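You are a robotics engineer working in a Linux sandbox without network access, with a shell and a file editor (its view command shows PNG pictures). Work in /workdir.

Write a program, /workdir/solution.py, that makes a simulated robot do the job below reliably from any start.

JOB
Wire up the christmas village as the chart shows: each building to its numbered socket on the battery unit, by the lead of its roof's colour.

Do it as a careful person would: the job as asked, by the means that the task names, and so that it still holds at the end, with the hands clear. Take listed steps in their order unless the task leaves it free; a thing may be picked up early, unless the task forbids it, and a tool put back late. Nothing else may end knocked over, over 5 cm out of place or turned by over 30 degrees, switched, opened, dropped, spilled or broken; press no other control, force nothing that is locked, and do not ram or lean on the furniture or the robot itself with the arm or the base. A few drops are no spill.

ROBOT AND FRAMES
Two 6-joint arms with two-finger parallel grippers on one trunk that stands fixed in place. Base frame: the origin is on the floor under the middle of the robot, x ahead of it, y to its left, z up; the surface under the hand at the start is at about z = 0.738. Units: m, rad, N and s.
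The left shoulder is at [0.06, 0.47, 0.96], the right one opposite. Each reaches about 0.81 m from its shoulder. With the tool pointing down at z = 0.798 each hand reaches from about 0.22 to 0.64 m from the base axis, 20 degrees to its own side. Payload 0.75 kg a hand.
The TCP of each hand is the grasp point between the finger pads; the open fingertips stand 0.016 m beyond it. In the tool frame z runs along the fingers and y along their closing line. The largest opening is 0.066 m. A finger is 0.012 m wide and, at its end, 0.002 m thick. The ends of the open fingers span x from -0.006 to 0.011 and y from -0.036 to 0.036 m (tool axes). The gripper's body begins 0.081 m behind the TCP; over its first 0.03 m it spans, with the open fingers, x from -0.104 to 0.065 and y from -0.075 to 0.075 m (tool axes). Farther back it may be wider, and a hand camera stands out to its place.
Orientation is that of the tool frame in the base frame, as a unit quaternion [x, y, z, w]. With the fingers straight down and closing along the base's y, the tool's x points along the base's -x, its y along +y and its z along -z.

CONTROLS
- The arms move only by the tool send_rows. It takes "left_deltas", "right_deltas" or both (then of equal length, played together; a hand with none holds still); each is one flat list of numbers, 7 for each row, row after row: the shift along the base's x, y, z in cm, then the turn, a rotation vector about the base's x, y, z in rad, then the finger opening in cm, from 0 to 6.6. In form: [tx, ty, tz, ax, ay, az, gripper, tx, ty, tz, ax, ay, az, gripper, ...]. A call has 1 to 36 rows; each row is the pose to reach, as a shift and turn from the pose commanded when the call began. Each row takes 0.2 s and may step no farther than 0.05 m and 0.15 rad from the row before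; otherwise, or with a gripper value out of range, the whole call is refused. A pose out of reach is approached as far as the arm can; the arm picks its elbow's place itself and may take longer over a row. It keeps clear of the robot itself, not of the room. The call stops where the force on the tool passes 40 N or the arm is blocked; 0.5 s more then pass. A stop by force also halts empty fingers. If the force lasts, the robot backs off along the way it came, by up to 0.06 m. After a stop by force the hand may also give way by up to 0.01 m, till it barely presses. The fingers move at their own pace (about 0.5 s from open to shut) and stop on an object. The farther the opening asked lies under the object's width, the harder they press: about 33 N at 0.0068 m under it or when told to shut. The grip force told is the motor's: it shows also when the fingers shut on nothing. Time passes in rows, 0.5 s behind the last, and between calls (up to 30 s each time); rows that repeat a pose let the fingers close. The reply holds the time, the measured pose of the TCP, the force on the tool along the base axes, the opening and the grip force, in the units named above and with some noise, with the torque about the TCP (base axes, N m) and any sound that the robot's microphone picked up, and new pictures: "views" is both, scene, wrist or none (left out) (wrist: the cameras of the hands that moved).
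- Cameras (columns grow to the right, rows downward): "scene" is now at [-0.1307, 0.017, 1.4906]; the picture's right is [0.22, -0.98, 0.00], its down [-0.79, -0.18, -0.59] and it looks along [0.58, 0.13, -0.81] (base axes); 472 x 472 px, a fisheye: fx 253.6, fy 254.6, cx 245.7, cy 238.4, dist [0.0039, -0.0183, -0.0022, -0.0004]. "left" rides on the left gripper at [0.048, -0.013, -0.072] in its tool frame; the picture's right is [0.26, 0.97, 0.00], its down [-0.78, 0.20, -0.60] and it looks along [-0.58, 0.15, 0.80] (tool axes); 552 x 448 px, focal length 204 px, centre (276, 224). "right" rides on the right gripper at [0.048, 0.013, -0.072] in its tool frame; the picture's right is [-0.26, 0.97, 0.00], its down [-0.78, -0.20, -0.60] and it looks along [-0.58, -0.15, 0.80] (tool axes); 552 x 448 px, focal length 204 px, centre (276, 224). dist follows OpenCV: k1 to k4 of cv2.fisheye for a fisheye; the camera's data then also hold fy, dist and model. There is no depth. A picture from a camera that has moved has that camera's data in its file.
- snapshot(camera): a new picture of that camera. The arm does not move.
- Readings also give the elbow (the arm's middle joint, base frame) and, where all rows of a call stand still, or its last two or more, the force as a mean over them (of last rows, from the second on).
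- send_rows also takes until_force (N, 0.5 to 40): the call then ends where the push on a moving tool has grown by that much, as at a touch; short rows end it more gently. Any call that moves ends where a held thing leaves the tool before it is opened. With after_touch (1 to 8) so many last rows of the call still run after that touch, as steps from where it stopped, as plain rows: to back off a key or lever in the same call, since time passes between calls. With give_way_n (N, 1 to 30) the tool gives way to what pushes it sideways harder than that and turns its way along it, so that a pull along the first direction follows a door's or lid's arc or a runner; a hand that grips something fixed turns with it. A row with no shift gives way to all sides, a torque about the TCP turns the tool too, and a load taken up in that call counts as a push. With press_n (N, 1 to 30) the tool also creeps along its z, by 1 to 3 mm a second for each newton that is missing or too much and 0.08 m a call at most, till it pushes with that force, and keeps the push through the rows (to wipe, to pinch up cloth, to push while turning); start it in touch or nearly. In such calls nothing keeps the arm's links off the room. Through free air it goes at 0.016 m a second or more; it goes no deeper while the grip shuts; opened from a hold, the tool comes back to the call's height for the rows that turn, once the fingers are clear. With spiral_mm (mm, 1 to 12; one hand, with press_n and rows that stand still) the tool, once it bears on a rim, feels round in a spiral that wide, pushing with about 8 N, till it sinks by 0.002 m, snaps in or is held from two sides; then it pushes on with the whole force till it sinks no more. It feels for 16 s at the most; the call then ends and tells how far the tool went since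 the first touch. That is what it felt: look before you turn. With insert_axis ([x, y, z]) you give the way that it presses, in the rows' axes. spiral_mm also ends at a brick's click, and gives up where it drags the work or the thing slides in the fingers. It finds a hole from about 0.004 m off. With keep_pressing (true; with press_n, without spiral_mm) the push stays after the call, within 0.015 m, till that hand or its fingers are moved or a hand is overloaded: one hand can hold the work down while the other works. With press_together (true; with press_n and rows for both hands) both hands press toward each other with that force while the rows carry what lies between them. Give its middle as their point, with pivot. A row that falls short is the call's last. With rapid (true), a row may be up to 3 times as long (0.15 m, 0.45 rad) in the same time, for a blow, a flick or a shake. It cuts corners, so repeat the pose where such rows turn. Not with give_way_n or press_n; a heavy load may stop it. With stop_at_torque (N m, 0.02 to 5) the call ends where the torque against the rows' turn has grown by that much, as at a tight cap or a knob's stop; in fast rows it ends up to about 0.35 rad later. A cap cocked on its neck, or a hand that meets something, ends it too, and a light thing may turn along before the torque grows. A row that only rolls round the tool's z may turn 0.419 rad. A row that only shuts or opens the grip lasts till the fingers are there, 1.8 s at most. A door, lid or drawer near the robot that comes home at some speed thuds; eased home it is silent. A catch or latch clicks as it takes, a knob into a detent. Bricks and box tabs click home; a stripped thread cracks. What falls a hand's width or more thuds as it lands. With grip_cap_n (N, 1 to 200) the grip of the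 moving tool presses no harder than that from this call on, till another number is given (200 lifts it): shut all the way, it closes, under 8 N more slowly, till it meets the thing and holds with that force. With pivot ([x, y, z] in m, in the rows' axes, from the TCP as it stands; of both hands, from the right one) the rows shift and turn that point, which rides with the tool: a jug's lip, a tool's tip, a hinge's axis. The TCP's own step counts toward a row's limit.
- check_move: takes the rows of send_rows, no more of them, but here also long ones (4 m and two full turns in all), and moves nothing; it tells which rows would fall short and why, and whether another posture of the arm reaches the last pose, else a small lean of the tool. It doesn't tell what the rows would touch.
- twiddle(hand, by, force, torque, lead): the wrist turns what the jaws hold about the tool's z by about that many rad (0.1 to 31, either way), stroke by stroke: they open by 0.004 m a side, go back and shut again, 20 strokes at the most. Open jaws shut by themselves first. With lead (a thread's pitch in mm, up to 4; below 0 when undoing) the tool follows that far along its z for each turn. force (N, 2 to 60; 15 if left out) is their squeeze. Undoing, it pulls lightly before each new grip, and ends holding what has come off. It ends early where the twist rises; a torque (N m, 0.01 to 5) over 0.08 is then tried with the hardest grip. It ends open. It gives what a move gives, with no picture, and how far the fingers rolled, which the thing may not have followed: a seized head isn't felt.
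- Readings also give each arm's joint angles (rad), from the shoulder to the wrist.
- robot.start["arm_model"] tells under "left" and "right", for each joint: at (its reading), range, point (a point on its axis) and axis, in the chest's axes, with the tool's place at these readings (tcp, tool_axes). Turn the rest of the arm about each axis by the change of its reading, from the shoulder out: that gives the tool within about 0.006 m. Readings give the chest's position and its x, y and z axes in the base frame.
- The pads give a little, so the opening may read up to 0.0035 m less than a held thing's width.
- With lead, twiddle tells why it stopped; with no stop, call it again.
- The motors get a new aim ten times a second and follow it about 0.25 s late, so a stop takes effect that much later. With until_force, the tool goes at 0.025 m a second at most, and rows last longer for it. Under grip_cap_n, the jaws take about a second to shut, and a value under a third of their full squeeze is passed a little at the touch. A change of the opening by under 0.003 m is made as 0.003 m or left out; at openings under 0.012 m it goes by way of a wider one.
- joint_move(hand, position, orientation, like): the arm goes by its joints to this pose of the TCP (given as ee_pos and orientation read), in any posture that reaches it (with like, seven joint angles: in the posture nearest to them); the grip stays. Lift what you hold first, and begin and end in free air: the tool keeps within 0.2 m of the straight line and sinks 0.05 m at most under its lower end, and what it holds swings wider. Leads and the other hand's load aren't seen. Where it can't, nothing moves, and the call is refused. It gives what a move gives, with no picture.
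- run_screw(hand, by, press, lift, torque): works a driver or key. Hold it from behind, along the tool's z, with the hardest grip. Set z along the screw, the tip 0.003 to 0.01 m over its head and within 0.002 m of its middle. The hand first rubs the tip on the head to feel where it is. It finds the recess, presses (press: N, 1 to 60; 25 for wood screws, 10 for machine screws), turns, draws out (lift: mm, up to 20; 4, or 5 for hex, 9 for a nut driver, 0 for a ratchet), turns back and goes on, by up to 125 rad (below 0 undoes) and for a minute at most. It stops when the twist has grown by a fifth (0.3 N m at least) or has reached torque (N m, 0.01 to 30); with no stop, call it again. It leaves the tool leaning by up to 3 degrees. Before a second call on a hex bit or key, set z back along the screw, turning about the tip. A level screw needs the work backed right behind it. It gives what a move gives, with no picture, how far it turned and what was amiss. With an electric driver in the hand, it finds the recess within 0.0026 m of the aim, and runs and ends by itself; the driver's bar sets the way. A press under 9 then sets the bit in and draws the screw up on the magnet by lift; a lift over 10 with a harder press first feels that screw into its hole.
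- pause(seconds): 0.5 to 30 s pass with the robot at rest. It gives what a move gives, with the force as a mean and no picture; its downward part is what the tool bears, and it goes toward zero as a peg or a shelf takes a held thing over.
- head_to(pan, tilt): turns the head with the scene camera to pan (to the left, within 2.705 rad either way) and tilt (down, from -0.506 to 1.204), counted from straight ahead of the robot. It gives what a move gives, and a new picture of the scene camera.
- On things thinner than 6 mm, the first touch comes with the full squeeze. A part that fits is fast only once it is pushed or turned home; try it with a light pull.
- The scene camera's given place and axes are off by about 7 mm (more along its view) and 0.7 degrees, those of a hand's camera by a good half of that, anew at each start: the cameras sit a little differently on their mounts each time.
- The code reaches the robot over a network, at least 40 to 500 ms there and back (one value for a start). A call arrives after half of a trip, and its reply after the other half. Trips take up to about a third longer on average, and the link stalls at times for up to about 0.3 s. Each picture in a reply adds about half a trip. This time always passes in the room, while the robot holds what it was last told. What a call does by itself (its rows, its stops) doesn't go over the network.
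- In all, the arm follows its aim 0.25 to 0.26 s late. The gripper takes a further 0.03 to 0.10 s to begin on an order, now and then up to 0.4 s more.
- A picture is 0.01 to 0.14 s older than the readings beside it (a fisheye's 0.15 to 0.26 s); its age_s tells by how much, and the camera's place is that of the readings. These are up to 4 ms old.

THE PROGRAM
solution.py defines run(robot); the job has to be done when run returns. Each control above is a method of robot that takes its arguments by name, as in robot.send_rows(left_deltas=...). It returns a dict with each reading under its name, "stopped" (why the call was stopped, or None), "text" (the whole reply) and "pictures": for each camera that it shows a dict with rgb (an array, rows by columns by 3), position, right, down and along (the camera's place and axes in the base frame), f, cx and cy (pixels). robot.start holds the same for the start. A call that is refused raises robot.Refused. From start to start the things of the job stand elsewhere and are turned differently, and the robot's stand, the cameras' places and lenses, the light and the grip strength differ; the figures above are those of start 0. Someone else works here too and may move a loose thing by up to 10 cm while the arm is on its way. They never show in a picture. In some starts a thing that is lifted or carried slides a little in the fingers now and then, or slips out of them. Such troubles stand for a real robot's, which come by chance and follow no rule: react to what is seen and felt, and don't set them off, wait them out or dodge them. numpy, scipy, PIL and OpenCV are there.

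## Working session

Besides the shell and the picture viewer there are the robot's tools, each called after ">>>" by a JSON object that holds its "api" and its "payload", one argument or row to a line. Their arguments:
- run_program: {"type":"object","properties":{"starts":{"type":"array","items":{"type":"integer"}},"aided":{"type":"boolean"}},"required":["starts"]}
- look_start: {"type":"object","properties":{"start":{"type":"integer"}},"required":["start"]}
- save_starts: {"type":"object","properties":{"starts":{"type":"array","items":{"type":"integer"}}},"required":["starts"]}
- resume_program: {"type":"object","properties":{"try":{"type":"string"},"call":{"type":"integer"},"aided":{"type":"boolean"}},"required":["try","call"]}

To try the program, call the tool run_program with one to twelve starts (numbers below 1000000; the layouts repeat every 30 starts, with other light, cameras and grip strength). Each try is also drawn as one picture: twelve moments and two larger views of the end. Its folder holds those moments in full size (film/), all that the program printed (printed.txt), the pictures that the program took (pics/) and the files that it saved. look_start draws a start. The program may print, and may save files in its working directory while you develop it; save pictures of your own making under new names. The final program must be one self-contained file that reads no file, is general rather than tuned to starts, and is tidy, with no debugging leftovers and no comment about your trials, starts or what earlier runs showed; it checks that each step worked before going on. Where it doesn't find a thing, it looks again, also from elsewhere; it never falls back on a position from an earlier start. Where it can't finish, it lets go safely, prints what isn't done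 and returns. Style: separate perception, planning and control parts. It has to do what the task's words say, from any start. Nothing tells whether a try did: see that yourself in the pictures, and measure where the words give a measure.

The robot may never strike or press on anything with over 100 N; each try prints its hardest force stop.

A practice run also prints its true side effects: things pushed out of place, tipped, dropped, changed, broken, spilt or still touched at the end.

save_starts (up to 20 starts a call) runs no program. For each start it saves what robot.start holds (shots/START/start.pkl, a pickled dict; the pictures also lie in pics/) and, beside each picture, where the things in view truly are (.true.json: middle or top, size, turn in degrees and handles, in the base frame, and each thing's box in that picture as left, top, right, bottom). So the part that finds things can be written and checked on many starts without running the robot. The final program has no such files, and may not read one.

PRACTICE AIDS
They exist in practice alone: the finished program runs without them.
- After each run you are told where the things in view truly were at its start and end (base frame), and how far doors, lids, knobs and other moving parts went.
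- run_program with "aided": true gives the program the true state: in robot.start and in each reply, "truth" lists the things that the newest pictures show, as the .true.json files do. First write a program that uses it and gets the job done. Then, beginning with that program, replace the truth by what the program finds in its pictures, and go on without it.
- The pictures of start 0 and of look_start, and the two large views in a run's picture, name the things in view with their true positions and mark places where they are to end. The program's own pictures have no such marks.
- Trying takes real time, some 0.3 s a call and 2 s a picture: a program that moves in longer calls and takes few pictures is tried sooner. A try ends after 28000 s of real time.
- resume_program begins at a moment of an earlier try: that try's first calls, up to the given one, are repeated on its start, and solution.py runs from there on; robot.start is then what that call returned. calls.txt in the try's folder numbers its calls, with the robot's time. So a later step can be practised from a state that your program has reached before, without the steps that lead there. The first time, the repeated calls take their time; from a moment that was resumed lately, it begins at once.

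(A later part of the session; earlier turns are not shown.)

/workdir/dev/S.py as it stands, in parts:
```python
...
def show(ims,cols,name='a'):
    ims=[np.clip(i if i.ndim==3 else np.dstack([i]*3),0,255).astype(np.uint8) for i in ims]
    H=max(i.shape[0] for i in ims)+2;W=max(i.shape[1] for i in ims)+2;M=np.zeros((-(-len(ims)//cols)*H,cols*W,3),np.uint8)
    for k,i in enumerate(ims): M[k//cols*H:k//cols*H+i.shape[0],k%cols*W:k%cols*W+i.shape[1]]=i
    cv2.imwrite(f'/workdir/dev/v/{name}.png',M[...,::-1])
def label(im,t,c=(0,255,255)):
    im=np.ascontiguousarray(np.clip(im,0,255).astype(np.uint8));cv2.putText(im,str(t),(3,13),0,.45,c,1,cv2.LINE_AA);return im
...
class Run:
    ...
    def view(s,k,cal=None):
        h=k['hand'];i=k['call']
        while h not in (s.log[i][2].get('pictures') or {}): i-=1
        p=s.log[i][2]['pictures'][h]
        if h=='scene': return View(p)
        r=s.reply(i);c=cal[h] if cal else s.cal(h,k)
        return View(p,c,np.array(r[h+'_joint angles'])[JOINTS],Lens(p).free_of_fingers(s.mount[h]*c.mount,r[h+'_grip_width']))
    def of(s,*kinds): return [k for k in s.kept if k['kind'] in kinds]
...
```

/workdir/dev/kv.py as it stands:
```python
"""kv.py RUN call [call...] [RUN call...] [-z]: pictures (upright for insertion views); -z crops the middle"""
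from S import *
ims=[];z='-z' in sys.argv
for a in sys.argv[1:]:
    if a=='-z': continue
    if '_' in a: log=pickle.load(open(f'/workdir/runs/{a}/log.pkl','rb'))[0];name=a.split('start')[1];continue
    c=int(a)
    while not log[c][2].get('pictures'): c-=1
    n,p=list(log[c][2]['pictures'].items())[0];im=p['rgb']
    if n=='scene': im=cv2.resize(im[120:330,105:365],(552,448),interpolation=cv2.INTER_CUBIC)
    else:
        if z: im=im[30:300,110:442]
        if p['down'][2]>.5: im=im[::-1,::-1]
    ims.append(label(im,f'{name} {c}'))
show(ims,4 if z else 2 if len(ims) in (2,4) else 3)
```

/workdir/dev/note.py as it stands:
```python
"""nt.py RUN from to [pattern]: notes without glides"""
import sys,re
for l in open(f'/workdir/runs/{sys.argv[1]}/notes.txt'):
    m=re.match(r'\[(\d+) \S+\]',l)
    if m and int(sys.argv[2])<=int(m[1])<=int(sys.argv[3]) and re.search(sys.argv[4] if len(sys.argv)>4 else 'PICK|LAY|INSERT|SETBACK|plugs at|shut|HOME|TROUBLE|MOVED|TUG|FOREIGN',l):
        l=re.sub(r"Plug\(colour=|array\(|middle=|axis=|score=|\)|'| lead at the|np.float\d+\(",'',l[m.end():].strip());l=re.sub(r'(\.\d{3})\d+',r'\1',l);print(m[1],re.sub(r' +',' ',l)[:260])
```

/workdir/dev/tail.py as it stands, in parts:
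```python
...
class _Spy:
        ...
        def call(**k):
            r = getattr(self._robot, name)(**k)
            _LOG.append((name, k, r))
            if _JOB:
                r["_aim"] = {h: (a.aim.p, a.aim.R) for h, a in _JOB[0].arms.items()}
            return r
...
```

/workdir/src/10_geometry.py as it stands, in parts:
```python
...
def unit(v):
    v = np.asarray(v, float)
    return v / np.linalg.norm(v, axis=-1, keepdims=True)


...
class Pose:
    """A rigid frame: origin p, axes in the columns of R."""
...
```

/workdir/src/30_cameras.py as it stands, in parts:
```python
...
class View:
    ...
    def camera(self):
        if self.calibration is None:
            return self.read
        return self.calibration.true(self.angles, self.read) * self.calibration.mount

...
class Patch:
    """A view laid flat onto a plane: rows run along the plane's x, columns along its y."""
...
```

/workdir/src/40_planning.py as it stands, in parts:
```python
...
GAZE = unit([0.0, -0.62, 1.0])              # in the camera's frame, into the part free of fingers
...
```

View /workdir/dev/v/a.png

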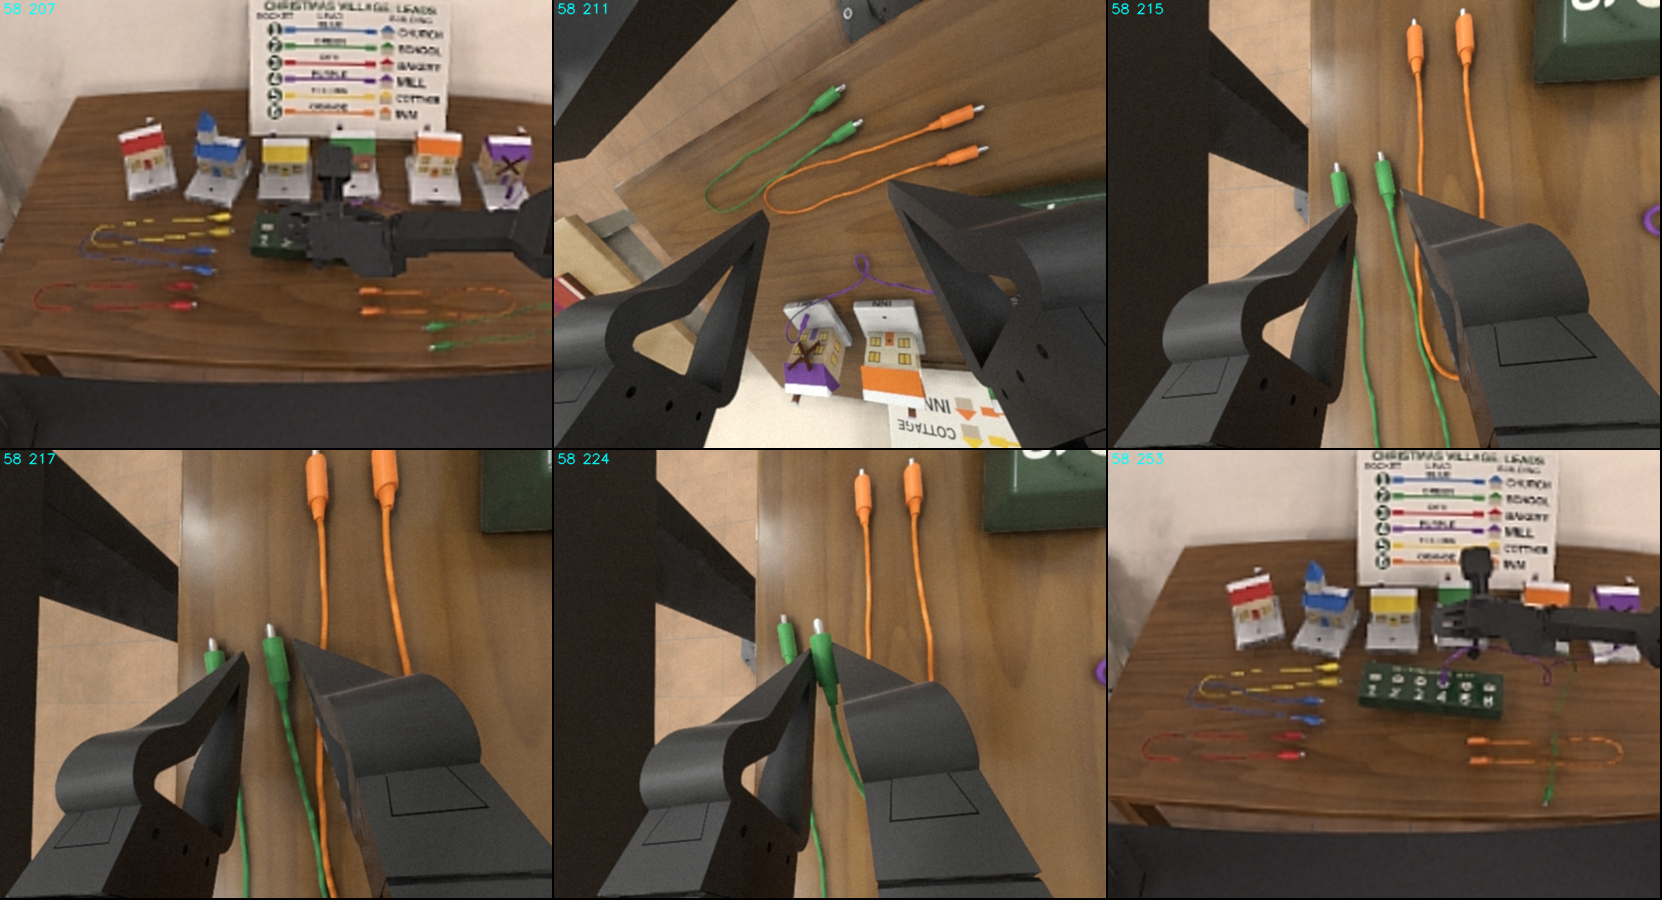

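```bash
cd /workdir/dev; python3 kv.py 027_start58 227 231 252 257 260 206; sed -n 250,258p ../runs/027_start58/calls.txt | cut -c1-200
```

```text
250 450.6 s send_rows
251 452.8 s send_rows
252 453.0 s snapshot
253 453.2 s snapshot
254 458.3 s send_rows
255 459.7 s pause
256 461.2 s send_rows
257 461.3 s snapshot
258 463.6 s send_rows
```

View /workdir/dev/v/a.png

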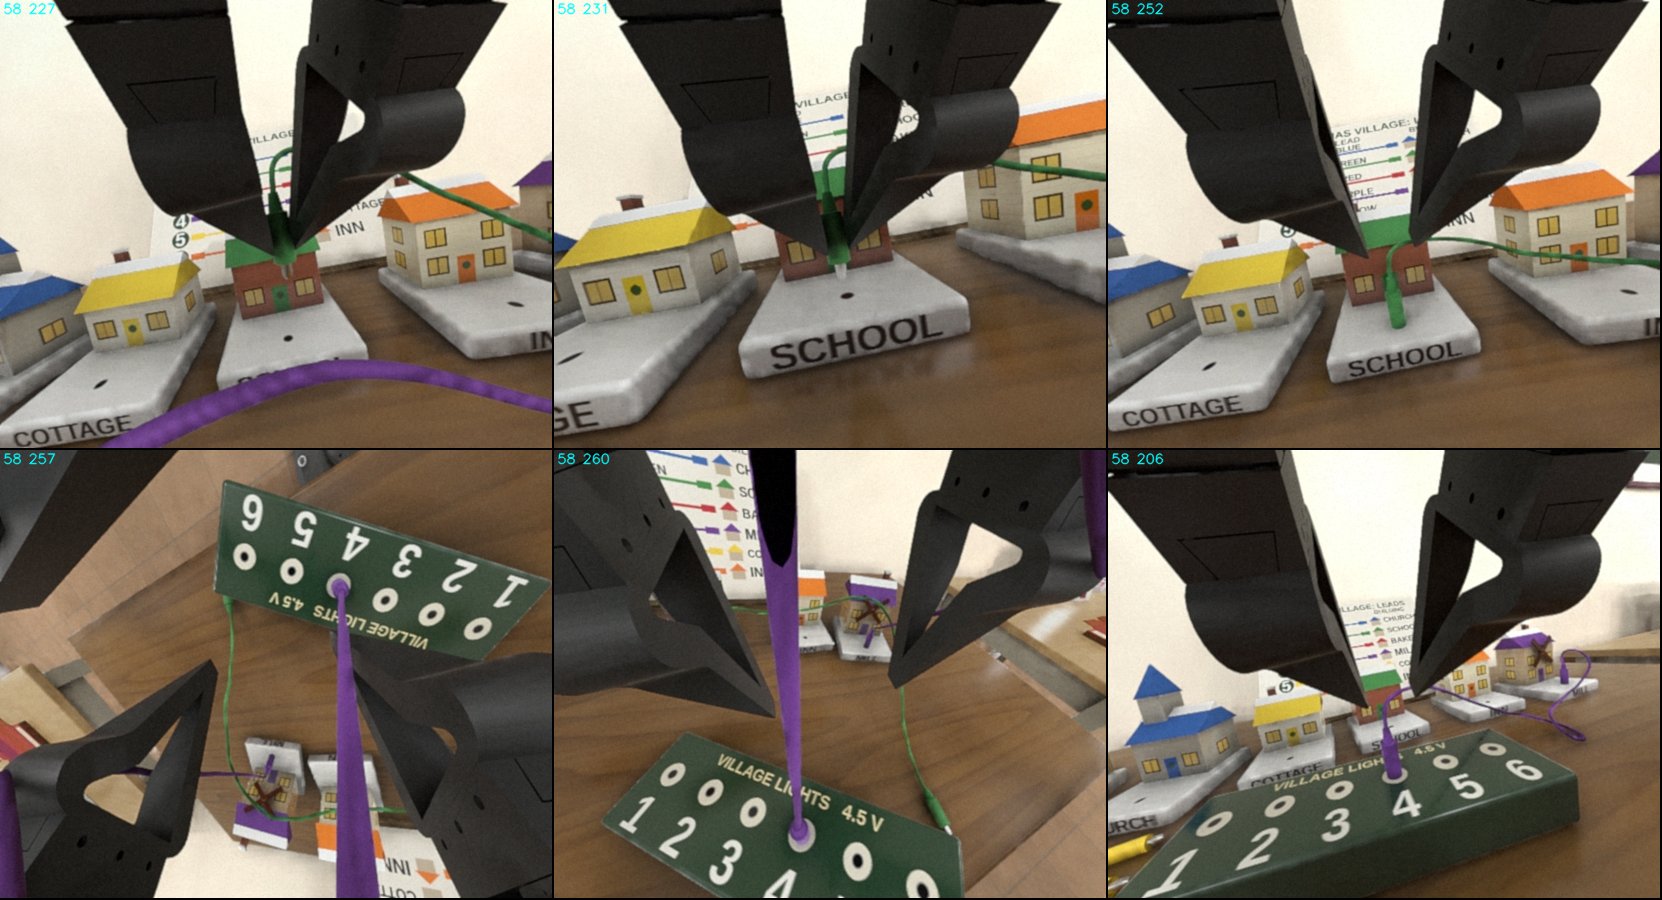

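```bash
cd /workdir/dev; python3 note.py 027_start55 100 380; python3 kv.py 027_start55 335 358 362 364 372 376
```

```text
111 plugs at [0.423 0.131] [(yellow, 0.99, (yellow, 0.97]
116 plugs at [ 0.423 -0.248] [(purple, 0.98, (purple, 0.99, (orange, 1.0, (orange, 0.95]
119 plugs at [ 0.469 -0.223] [(purple, 1.0, (purple, 1.0, (orange, 1.0, (orange, 0.98]
119 PICK right purple, [ 0.506, -0.227, 0.750], [0.095, 0.995, 0. ], 0.0 [48. 0. 0.] 1.683
130 shut 0.010 28.3 [ 0.7 -0.4 1.3]
132 INSERT purple building [ 0.567 -0.447 0.762] -38 0.491
154 HOME True 17 [-0.6 0.5 -5.7] [1]
163 plugs at [ 0.469 -0.223] [(green, 1.0, (green, 1.0, (purple, 1.0, (orange, 0.9]
163 PICK right purple, [ 0.469, -0.224 , 0.750], [0.095, 0.995, 0. ], 0.0 [48. 0. 0.] 1.783
174 shut 0.010 28.2 [ 1. -0.9 1.3]
176 INSERT purple battery unit [ 0.470 -0.078 0.780] -3 0.333
197 HOME True 11 [ 0. 0. -2.9] [1]
206 plugs at [ 0.390 -0.282] [(orange, 0.89, (orange, 0.85]
206 PICK right orange, [ 0.389, -0.283, 0.750], [0.116, 0.993, 0. ], 0.0 [48. 0. 0.] 1.891
217 shut 0.01 27.7 [ 2.3 -1.5 1.3]
219 INSERT orange building [ 0.587 -0.312 0.762] -12 0.019
254 HOME True 14 [-1.1 0.5 -4.7] [3]
263 plugs at [ 0.352 -0.277] [(orange, 0.94]
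263 PICK right orange, [ 0.345, -0.277, 0.750], [-0.082, 0.996, 0. ], 0.0 [48. 0. 0.] 1.992
277 shut 0.01 27.8 [ 3.4 -0.6 2.8]
280 INSERT orange battery unit [ 0.460 -0.157 0.780] -7 0.0
313 HOME True 14 [-0.2 0.1 -4.6] [1]
322 plugs at [ 0.336 -0.200] [(green, 0.97, (green, 0.92]
322 PICK right green, [ 0.367, -0.222, 0.750], [-0.451 , 0.892, 0. ], 0.0 [48. 0. 0.] 1.891
333 shut 0.010 28.1 [ 0.3 -0.1 1.3]
336 INSERT green building [ 0.593 -0.146 0.762] -18 0.243
369 HOME True 11 [-0.2 0.1 -3.6] [1]
378 plugs at [ 0.336 -0.201] [(purple, 0.79, (orange, 0.68, (orange, 0.04]
```

View /workdir/dev/v/a.png

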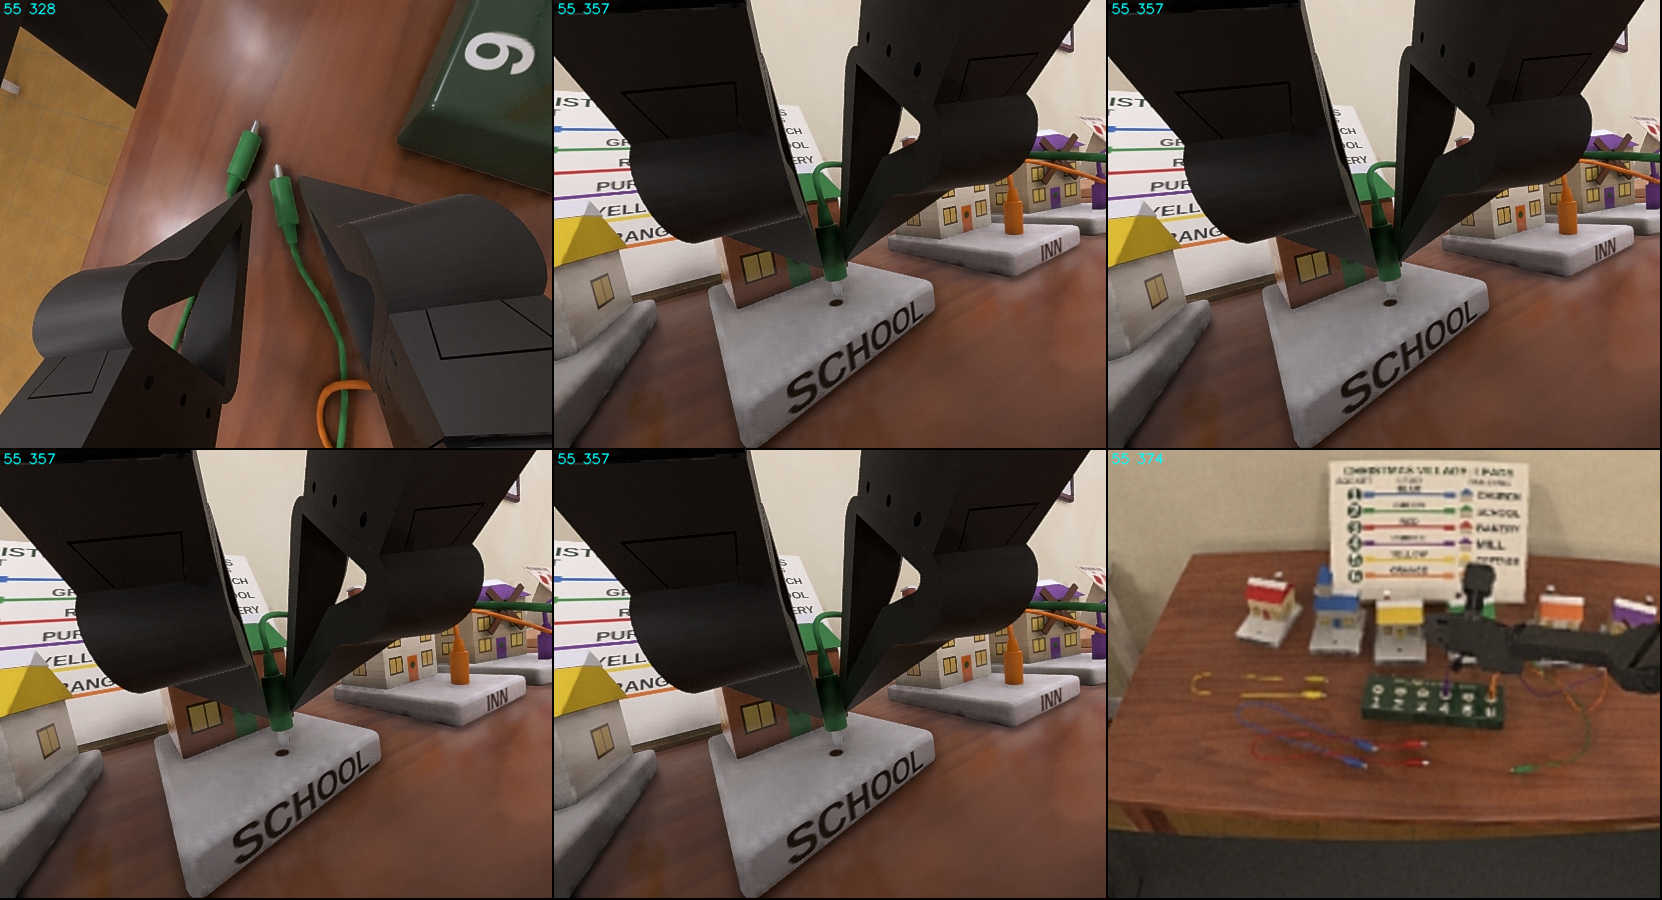

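```bash
cd /workdir/dev; python3 kv.py 027_start55 339 341 373 378; python3 note.py 027_start52 560 760 'PICK|LAY|INSERT|SETB|HOME|SHOULDER|ENTER'|cut -c1-140; python3 note.py 027_start67 400 600 'PICK|LAY|INSERT|SETB|HOME|SHOULDER|ENTER'|cut -c1-140
```

```text
572 INSERT red battery unit [0.452 0.034 0.765] 6 0.471
588 ENTER True 6.5 -0.5 [-0.7 0.2 -3.7] [1]
595 HOME True 20 [-0.6 0.1 -6. ] [1]
604 PICK left yellow, [0.505, 0.191, 0.735], [ 0.443, -0.896, 0. ], 0.0 [48. 0. 0.] 4.136
617 INSERT yellow building [0.568 0.085 0.747] -54 3.410
633 ENTER True 6.5 -1.0 [-2.1 0.3 -4.8] [1]
639 HOME True 17 [-1.1 1. -4.5] [4]
657 PICK left yellow, [0.540, 0.212, 0.735], [ 0.969, -0.243, 0. ], 0.0 [48. 13. 0.] 4.995
672 INSERT yellow battery unit [ 0.467 -0.044 0.765] -2 1.320
689 ENTER False 9 3.7 [9.7 8. 1.8] [7]
703 ENTER True 9 -0.5 [10.1 7.5 -2.6] [18]
715 HOME False 32 [ 0.5 -0.3 -5. ] [27]
719 SHOULDER 0.0
724 SHOULDER 0.0
729 SETBACK yellow battery unit the plug did not stay in its socket
407 INSERT green battery unit [0.465 0.040 0.787 ] 2 0.833
422 ENTER True 4 -1.4 [-0.4 -0.3 -3.5] [3]
428 HOME True 17 [-0.5 0.2 -7.6] [1]
438 PICK left yellow, [0.484, 0.170, 0.757 ], [-0.253, -0.967, 0. ], 0.0 [48. 0. 0.] 4.207
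451 INSERT yellow building [0.574 0.044 0.769 ] -20 2.656
466 ENTER True 6.5 -0.7 [-1.1 -0.3 -5.3] [1]
470 HOME True 11 [-0.7 0.2 -4.5] [1]
479 PICK left yellow, [0.523, 0.156 , 0.757 ], [-0.514, -0.857, 0. ], 0.0 [ 66. -13. 0.] 1.168
499 LAY left yellow, [0.363, 0.075, 0.757], [-0.5 , -0.866, 0. ], 1.0
514 PICK left yellow, [0.377, 0.076, 0.757 ], [-0.443, -0.896, 0. ], 0.0 [48. 0. 0.] 1.788
532 SETBACK yellow battery unit the fingers did not get the yellow plug alone
551 PICK left yellow, [0.381, 0.062, 0.757 ], [-0.441, -0.897, 0. ], 0.0 [48. 13. 0.] 2.629
570 INSERT yellow battery unit [ 0.420 -0.070 0.787 ] -30 2.859
573 INSERT yellow battery unit [ 0.410 -0.119 0.787 ] -24 3.175
588 ENTER True 4 -3.3 [-0.6 0.2 -5.6] [0]
593 HOME True 14 [-1.1 0.3 -5.5] [2]
```

View /workdir/dev/v/a.png

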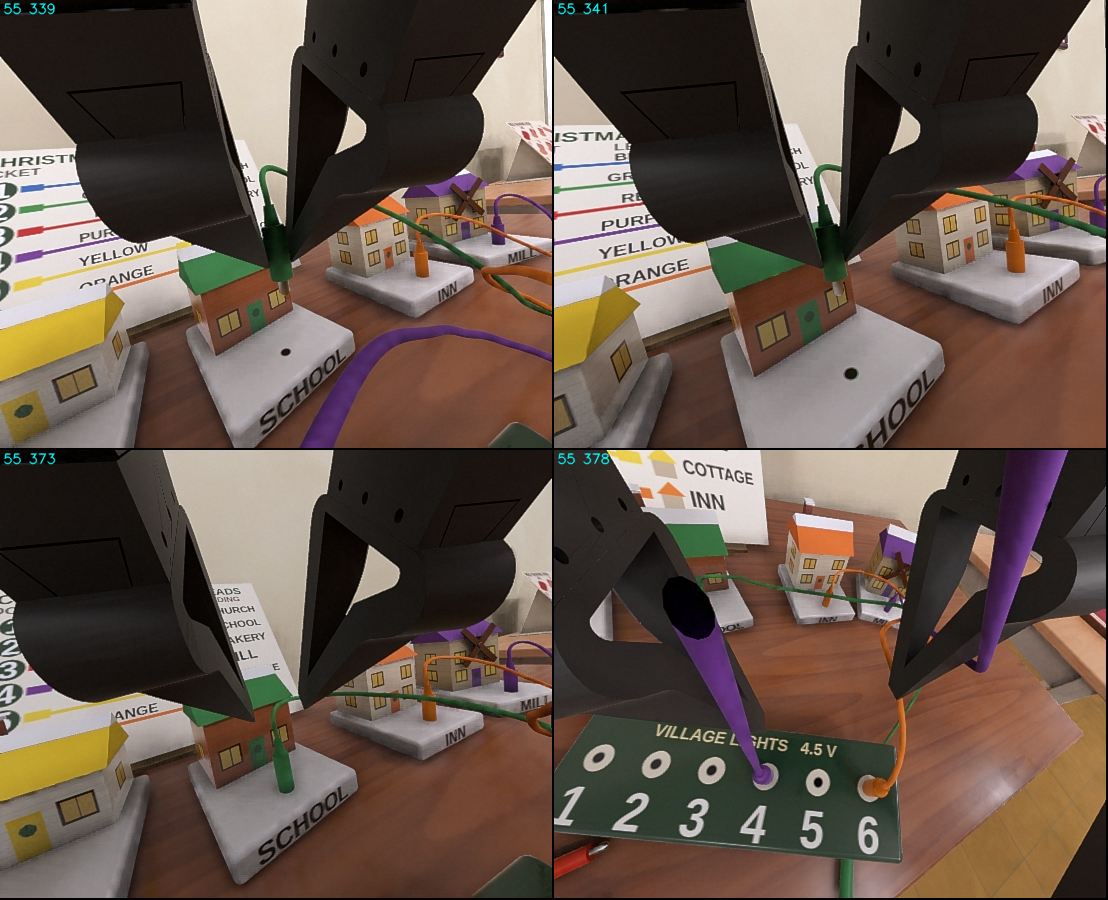

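```bash
cd /workdir/dev; python3 kv.py 027_start52 621 649 657 027_start67 479 484 499
```

```text
(no output)
```

View /workdir/dev/v/a.png

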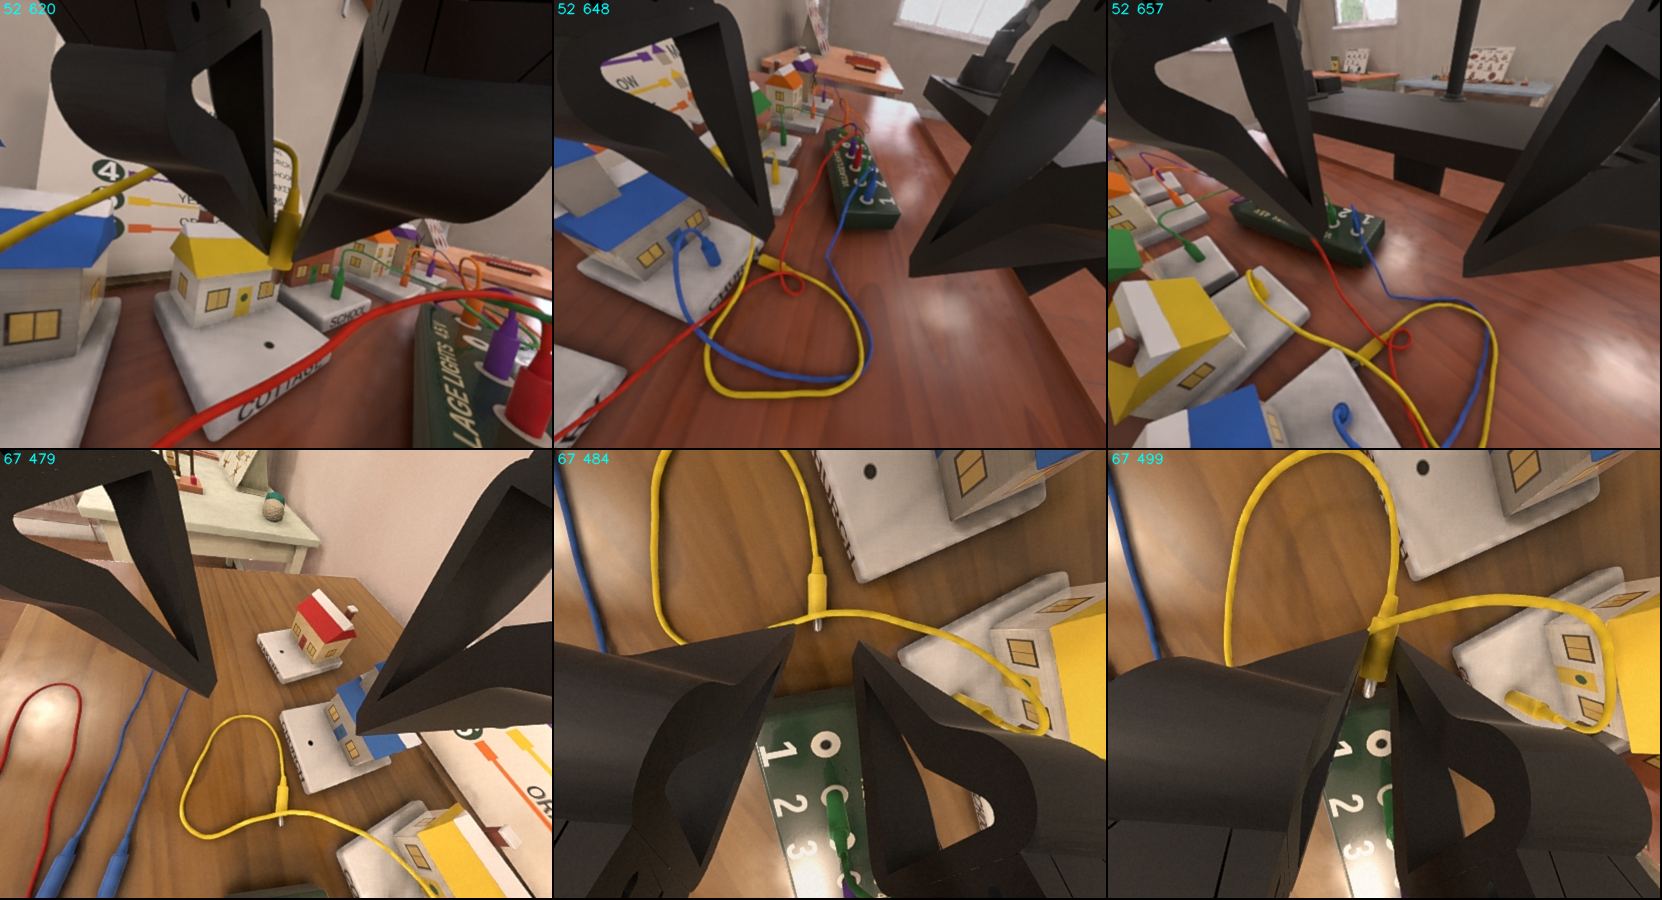

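```bash
cd /workdir/dev; cat > seq.py <<'E'
"""seq.py NNN: order of events per start, compact. capital=building, small=unit; x crossed, s shovel, L lay, ! setback, ? enter false, i inspect"""
import glob,sys,re
for f in sorted(glob.glob(f'/workdir/runs/{sys.argv[1]}_*/notes.txt')):
    o='';looks=0
    for l in open(f):
        c=l.split()[0][1:] if l.strip() else ''
        if 'plugs at' in l: looks+=1
        if m:=re.search(r"PICK (\w+) Plug\(colour='(\w+)",l): o+=' '+('.'*min(looks-1,5) if o else '')+m[2][0];looks=0;pc=c
        if m:=re.search(r'(refound|SHOVEL) .*\[(.*)\]$',l):
            xs=[float(x) for x in m[2].split()]
            if m[1]=='SHOVEL': o+=f's@{c}'
            elif any(abs(x)<23 for x in xs): o+=f'x@{c}'
        if 'LAY' in l: o+=f'L@{pc}'
        if 'INSPECT' in l: o+=' i'
        if 'INSERT' in l: o+='B' if 'building' in l else 'U'
        if 'ENTER False' in l: o+='?'
        if 'SETBACK' in l: o+='!'
        if 'HOME False' in l: o+='n'
        if 'TROUBLE' in l: o+='T'
        if 'CRASH' in l: o+=' CRASH'
    print(f.split('/')[3][9:],o[:330])
E
python3 seq.py 027; python3 seq.py 024
```

```text
32  pB pU oB oU gL@291 gB gU yB yU bB bU rB rU
47  pB pU os@217B gB os@309U? gU yB ys@456L@451 ys@488U rx@534B? rU bB bU
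48 T ..pB pU? os@209B oU? gB gU rs@391B rs@438U? bB bU yB yU
49  pB pU ox@208B i ..oL@266 os@293! i os@328L@324 i ox@370U gB gx@455U? yB yU bB? bU rB rU
50  pB pU oB oU gB gU yB yL@408 ys@440U bx@486B? bx@544U rB ...rL@640 rU
51  pB pU os@206B? os@266U gB gU???!L@352 i gL@442 i gU bB rB rU yB? bU i ys@756U?n! i .....yL@874 i yU
52  pB pU gs@241B? gU oB oU bB bU rB rU yB i yx@661U?n! i i i i i .....yx@825! i yx@857L@853 i ys@895T! i ys@922U!L@918 i y! i i i i i i i i i i .....yL@1125 i yL@1156 i y!
54  pB pU? oB? ox@275U gB gU yL@400 yB? yL@485 yU bB? bU rB rU?
55  pB pU oB? os@267U? gx@326B? i i i i i .....gx@457U!L@453T i i i i i! .....yBn yU!L@672 i yU!L@724 bBn bU!L@829 i bUU!L@884 rB? i i i i! i i i i i! i i i i! i i i i i! i .....yU!L@1418 i yx@1482L@1477 i yU!L@1517 i! i! i i i i i i! i i i i i .....r! i i i i i i! i i i i! i .....yU!L@2034 i yU!L@2091 i! i! i! i!
57  pB pU gs@206B gU ox@296L@292 oB oU yB ys@452L@447 yU bB bU rB rU
58  pB pU? gB .gU!L@260 i gL@314 i gU!L@349!!!! .....yB yU!L@836 i yL@888T!L@888 bB?n! i bx@1018Bn i! i ...b! rBT!L@1125 i rB rU!L@1238 i rx@1295U!L@1291 i gU!L@1344 i gU!L@1398!!!! i .....y! i y! i! i! i ....rU!L@1956 i rU!L@2011 i gU!L@2065 i gL@2119 i gU!L@2151!! i!! i .....y! i y! i! i! i .....rU!L@2725 i rU!L@2779
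67  pB ps@204U os@253B oU? .gB gU yB ys@484L@479 ys@518! i ys@555UU bB bs@651U rB rU
36  yB yL@160 yU pB pU oB oU bB bU!L@457 bU rB rU gB gU
37  yB yL@197 yUn!L@226 yL@285 y! pB pU bB bU rB rU gB gU oB o! .o!!! .....o!!! .....o!
38 T ..pB pU o! oB o! .....o! bB bU r! rB r! ...rU gB yB gU yL@646 yU .....o! o!!
39  pB pU yB yU oB oL@355 oU bB bU gB gU rB rU
40 T ..pB pU bB bU oB oU rB rU gB gU yB yL@595 yU!L@621 yU!L@658 yU!L@695 yU!L@731 yU!L@765
41  pB pU bB bU rB rU gB gU oB oU yB .yL@599 yU
42  pB yB oB oU bB bU rB!! .....g!L@580 g!L@609 gU! .....r! g!L@787 g!L@818! .....g!L@928 pU yL@1006 yU
43  pB pUn!L@161T! .....yB yU!L@340 yU!L@375 bB bU!L@456 bU!L@490 gL@528 gL@556 gB gU!L@645 gU!L@679 rB rU!L@756 ....r! oB oU!L@860 oU!L@894 .....p! ....p!! .yU!L@1006 bL@1043 bU!L@1070 bU!L@1105 gU!L@1138 gU!L@1172!! .....oU!L@1355 oU!L@1389 ....p! yU!L@1458 bU!L@1494 gU ...r! oU!L@1596
44  pB pU oB oL@264 oU bB bU rB rU yB gL@565 gBn!L@593 gB!L@649 gU gB!L@728 gB!L@763 gB!L@799 ..y! y! y! y! y!
45  pB pU yL@203 yL@229 yL@256! yB yU bB bU!L@454 bU!L@490 rB rU gB gU oB oU bL@783 bU
```

```bash
cd /workdir/dev; for s in 48 51 52 57; do python3 note.py 027_start$s 0 135 'plugs at|TROUBLE|fail'|cut -c1-200; done; cat > t.py <<'E'
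from S import *
ims=[]
for s in (47,48,49,50,51,52,54,57,67):
    R=Run(f'027_start{s}');ks=R.of('leads')[:2];v=ks[0]['village'];M=np.zeros((241,541,3))
    for k in ks:
        p=Patch(R.view(k),Pose([v.unit.p[0],v.unit.p[1],v.table+.006]),.24,.54,.002)
        m=p.seen&(np.sign(p.points[...,1]-v.unit.p[1])==np.sign(R.view(k).camera.p[1]-v.unit.p[1]))
        M[m]=p.rgb[m]
    ims.append(label(M[::-1,::-1],s))
show(ims,3)
E
python3 t.py
```

```text
17 TROUBLE right hand out of reach, approached as far as the arm can [-1.1, -0.6, 0.6]
17 cal failed the right arm did not arrive: right hand out of reach, approached as far as the arm can
105 plugs at [0.372 0.249] [(blue, 1.0, (blue, 0.85, (red, 0.97, (red, 0.97]
111 plugs at [ 0.372 -0.130] [(purple, 0.98, (orange, 0.85, (orange, 0.86]
114 plugs at [ 0.476 -0.120] [(purple, 1.0, (purple, 1.0, (orange, 0.89, (orange, 0.92]
107 plugs at [0.434 0.195] [(blue, 1.0, (blue, 0.99, (red, 0.85, (red, 0.88]
113 plugs at [ 0.434 -0.184] [(purple, 0.97, (purple, 0.9, (orange, 0.87, (orange, 0.6]
116 plugs at [ 0.483 -0.218] [(purple, 0.99, (purple, 0.97, (orange, 0.54]
102 plugs at [0.396 0.203] [(blue, 1.0, (blue, 1.0, (yellow, 0.95, (yellow, 0.91]
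107 plugs at [ 0.396 -0.176] [(purple, 0.92, (purple, 0.96]
110 plugs at [ 0.403 -0.155] [(purple, 0.92, (purple, 0.99, (yellow, 0.06]
```

View /workdir/dev/v/a.png

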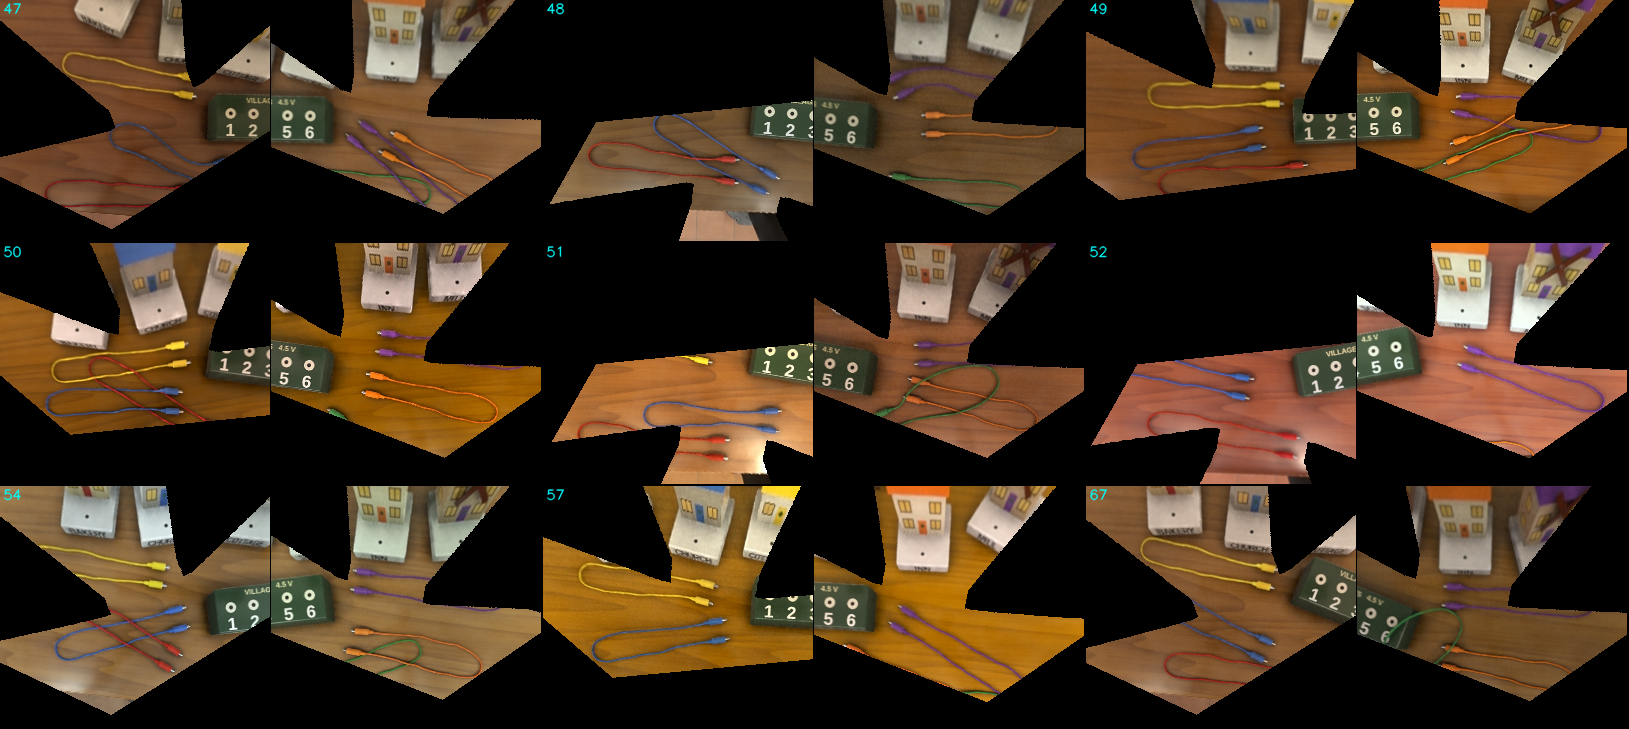

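```bash
cd /workdir/dev; python3 note.py 027_start67 479 575 'SHOVEL|refound|shut|held'|cut -c1-100; python3 note.py 027_start52 657 680 'SHOVEL|refound|shut|held'|cut -c1-100|head -4;python3 note.py 027_start51 750 790 'SHOVEL|refound|shut|held'|cut -c1-100|head -4; python3 kv.py -z 027_start67 518 532 555 570 027_start52 661 663 672 676 027_start51 756 758 772 776
```

```text
484 SHOVEL 0.024 [-0.1 0.7 0. ] 0.89 [-13. -10. -7. 62. 65. 68.]
497 shut 0.010 30.0 [ 2. -1. 2.]
499 held [ 3.1 -0.4 11. ] -114.4 0.54
518 SHOVEL 0.016 [ 0. -0.4 0. ] 0.81 [-70. -67. -64. -61. -4. -1.]
531 shut 0.005 29.9 [8.5 7.2 4.5]
555 SHOVEL 0.032 [ 0.3 -0.8 0. ] 0.8 [-21. -18. -15. -12.]
567 shut 0.010 28.1 [1.3 1.5 1.2]
570 held [-1.4 -0.4 7.5] 47.6 0.26
661 refound 0.0 [-0.2 -0.4 0. ] 0.45 [-70. 22. 25. 28. 42. 45. 48.]
669 shut 0.010 28.6 [1.7 1.3 2. ]
672 held [ 1.6 0.4 10.2] 47.4 0.45
675 held [ 1.4 0.4 10. ] 47.4 0.39
756 SHOVEL 0.004 [ 0.3 -1.5 0. ] 0.51 [-70. -67. -55. -52. -27. -24. -21. 11. 14. 17. 20. 23. 26. 29
768 shut 0.010 32.1 [1.8 1.6 3.1]
771 held [ 2. -1.3 10.6] 47.8 0.4
774 held [ 1.9 -1.3 10.5] 47.8 0.42
```

View /workdir/dev/v/a.png

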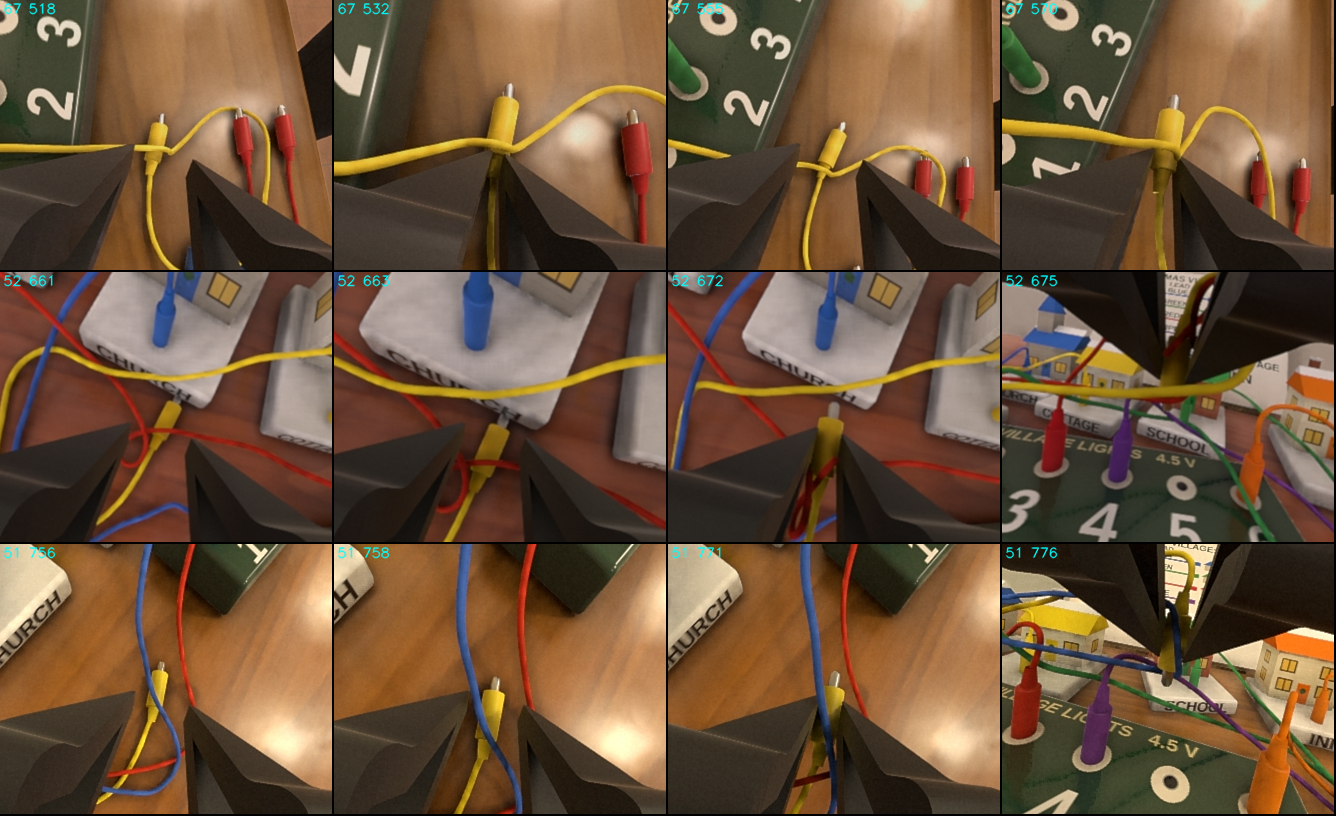

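```bash
cd /workdir/dev; cat > top.py <<'E'
"""top.py RUN call... : top-down pictures of the last 'leads' view at or before the calls (x up, y left)"""
from S import *
ims=[]
for a in sys.argv[1:]:
    if '_' in a: R=Run(a);name=a.split('start')[1];continue
    k=[k for k in R.of('leads') if k['call']<=int(a)][-1];v=R.view(k);c=v.camera;g=c.R@GAZE;z=k['village'].table+.006
    p=Patch(v,Pose(c.p+g*(z-c.p[2])/g[2]),.15,.2,.001);ims.append(label((p.rgb*p.seen[...,None])[::-1,::-1],f"{name} {k['call']}"))
show(ims,4)
E
for s in 47 50 57 54; do python3 note.py 027_start$s 300 560 "PICK.*yellow|LAY.*yellow"|cut -c1-100; done; python3 top.py 027_start47 410 451 486 027_start50 370 408 438 027_start57 410 447 027_start54 400 485 027_start49 204 250
```

```text
410 PICK left yellow, [0.484, 0.112, 0.742], [-0.205, -0.978, 0. ], 0.0 [48. 0. 0.] 3.178
451 PICK left yellow, [0.524, 0.100, 0.742], [-0.481, -0.876, 0. ], 0.0 [84. 0. 18.] 3.904
470 LAY left yellow, [0.373, 0.123, 0.742], [-0.939, -0.342 , 0. ], 1.0
484 PICK left yellow, [0.372, 0.119, 0.742], [-0.959, 0.280, 0. ], 0.0 [57. 26. 0.] 8.036
366 PICK left yellow, [0.478, 0.142, 0.744 ], [ 0.103, -0.994, 0. ], 0.0 [48. 0. 0.] 4.521
408 PICK left yellow, [0.522, 0.146, 0.744 ], [-0.254, -0.967, 0. ], 0.0 [84. 0. 0.] 1.635
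421 LAY left yellow, [0.359, 0.081, 0.744 ], [-0.939, -0.342 , 0. ], 1.0
435 PICK left yellow, [0.358, 0.083, 0.744 ], [-0.945 , -0.327, 0. ], 0.0 [48. 0. 0.] 8.000
406 PICK left yellow, [0.455, 0.236, 0.746], [-0.251, -0.967, 0. ], 0.0 [48. 0. 0.] 2.567
447 PICK left yellow, [0.497, 0.218, 0.746], [-0.781, -0.623, 0. ], 0.0 [66. 0. 0.] 0.0
467 LAY left yellow, [0.346 , 0.133, 0.746], [-0.5 , -0.866, 0. ], 1.0
480 PICK left yellow, [0.353, 0.145, 0.746], [-0.89 , -0.456, 0. ], 0.0 [48. 26. 0.] 3.864
400 PICK left yellow, [0.535, 0.087, 0.738], [-0.159, -0.987, 0. ], 0.0 [48. 0. 0.] 0.114
412 LAY left yellow, [0.335, 0.163, 0.738], [0.173, 0.984, 0. ], 1.0
429 PICK right yellow, [0.334, 0.164, 0.738], [-0.429, 0.903, 0. ], 0.0 [ 48. -26. 0.] 5.129
485 PICK left yellow, [0.483, 0.078 , 0.738], [ 0.168, -0.985, 0. ], 0.0 [48. 0. 0.] 0.0
498 LAY left yellow, [0.355, 0.133, 0.738], [0.173, 0.984, 0. ], 1.0
515 PICK right yellow, [0.352 , 0.134 , 0.738], [0.056, 0.998, 0. ], 0.0 [48. 0. 0.] 1.932
```

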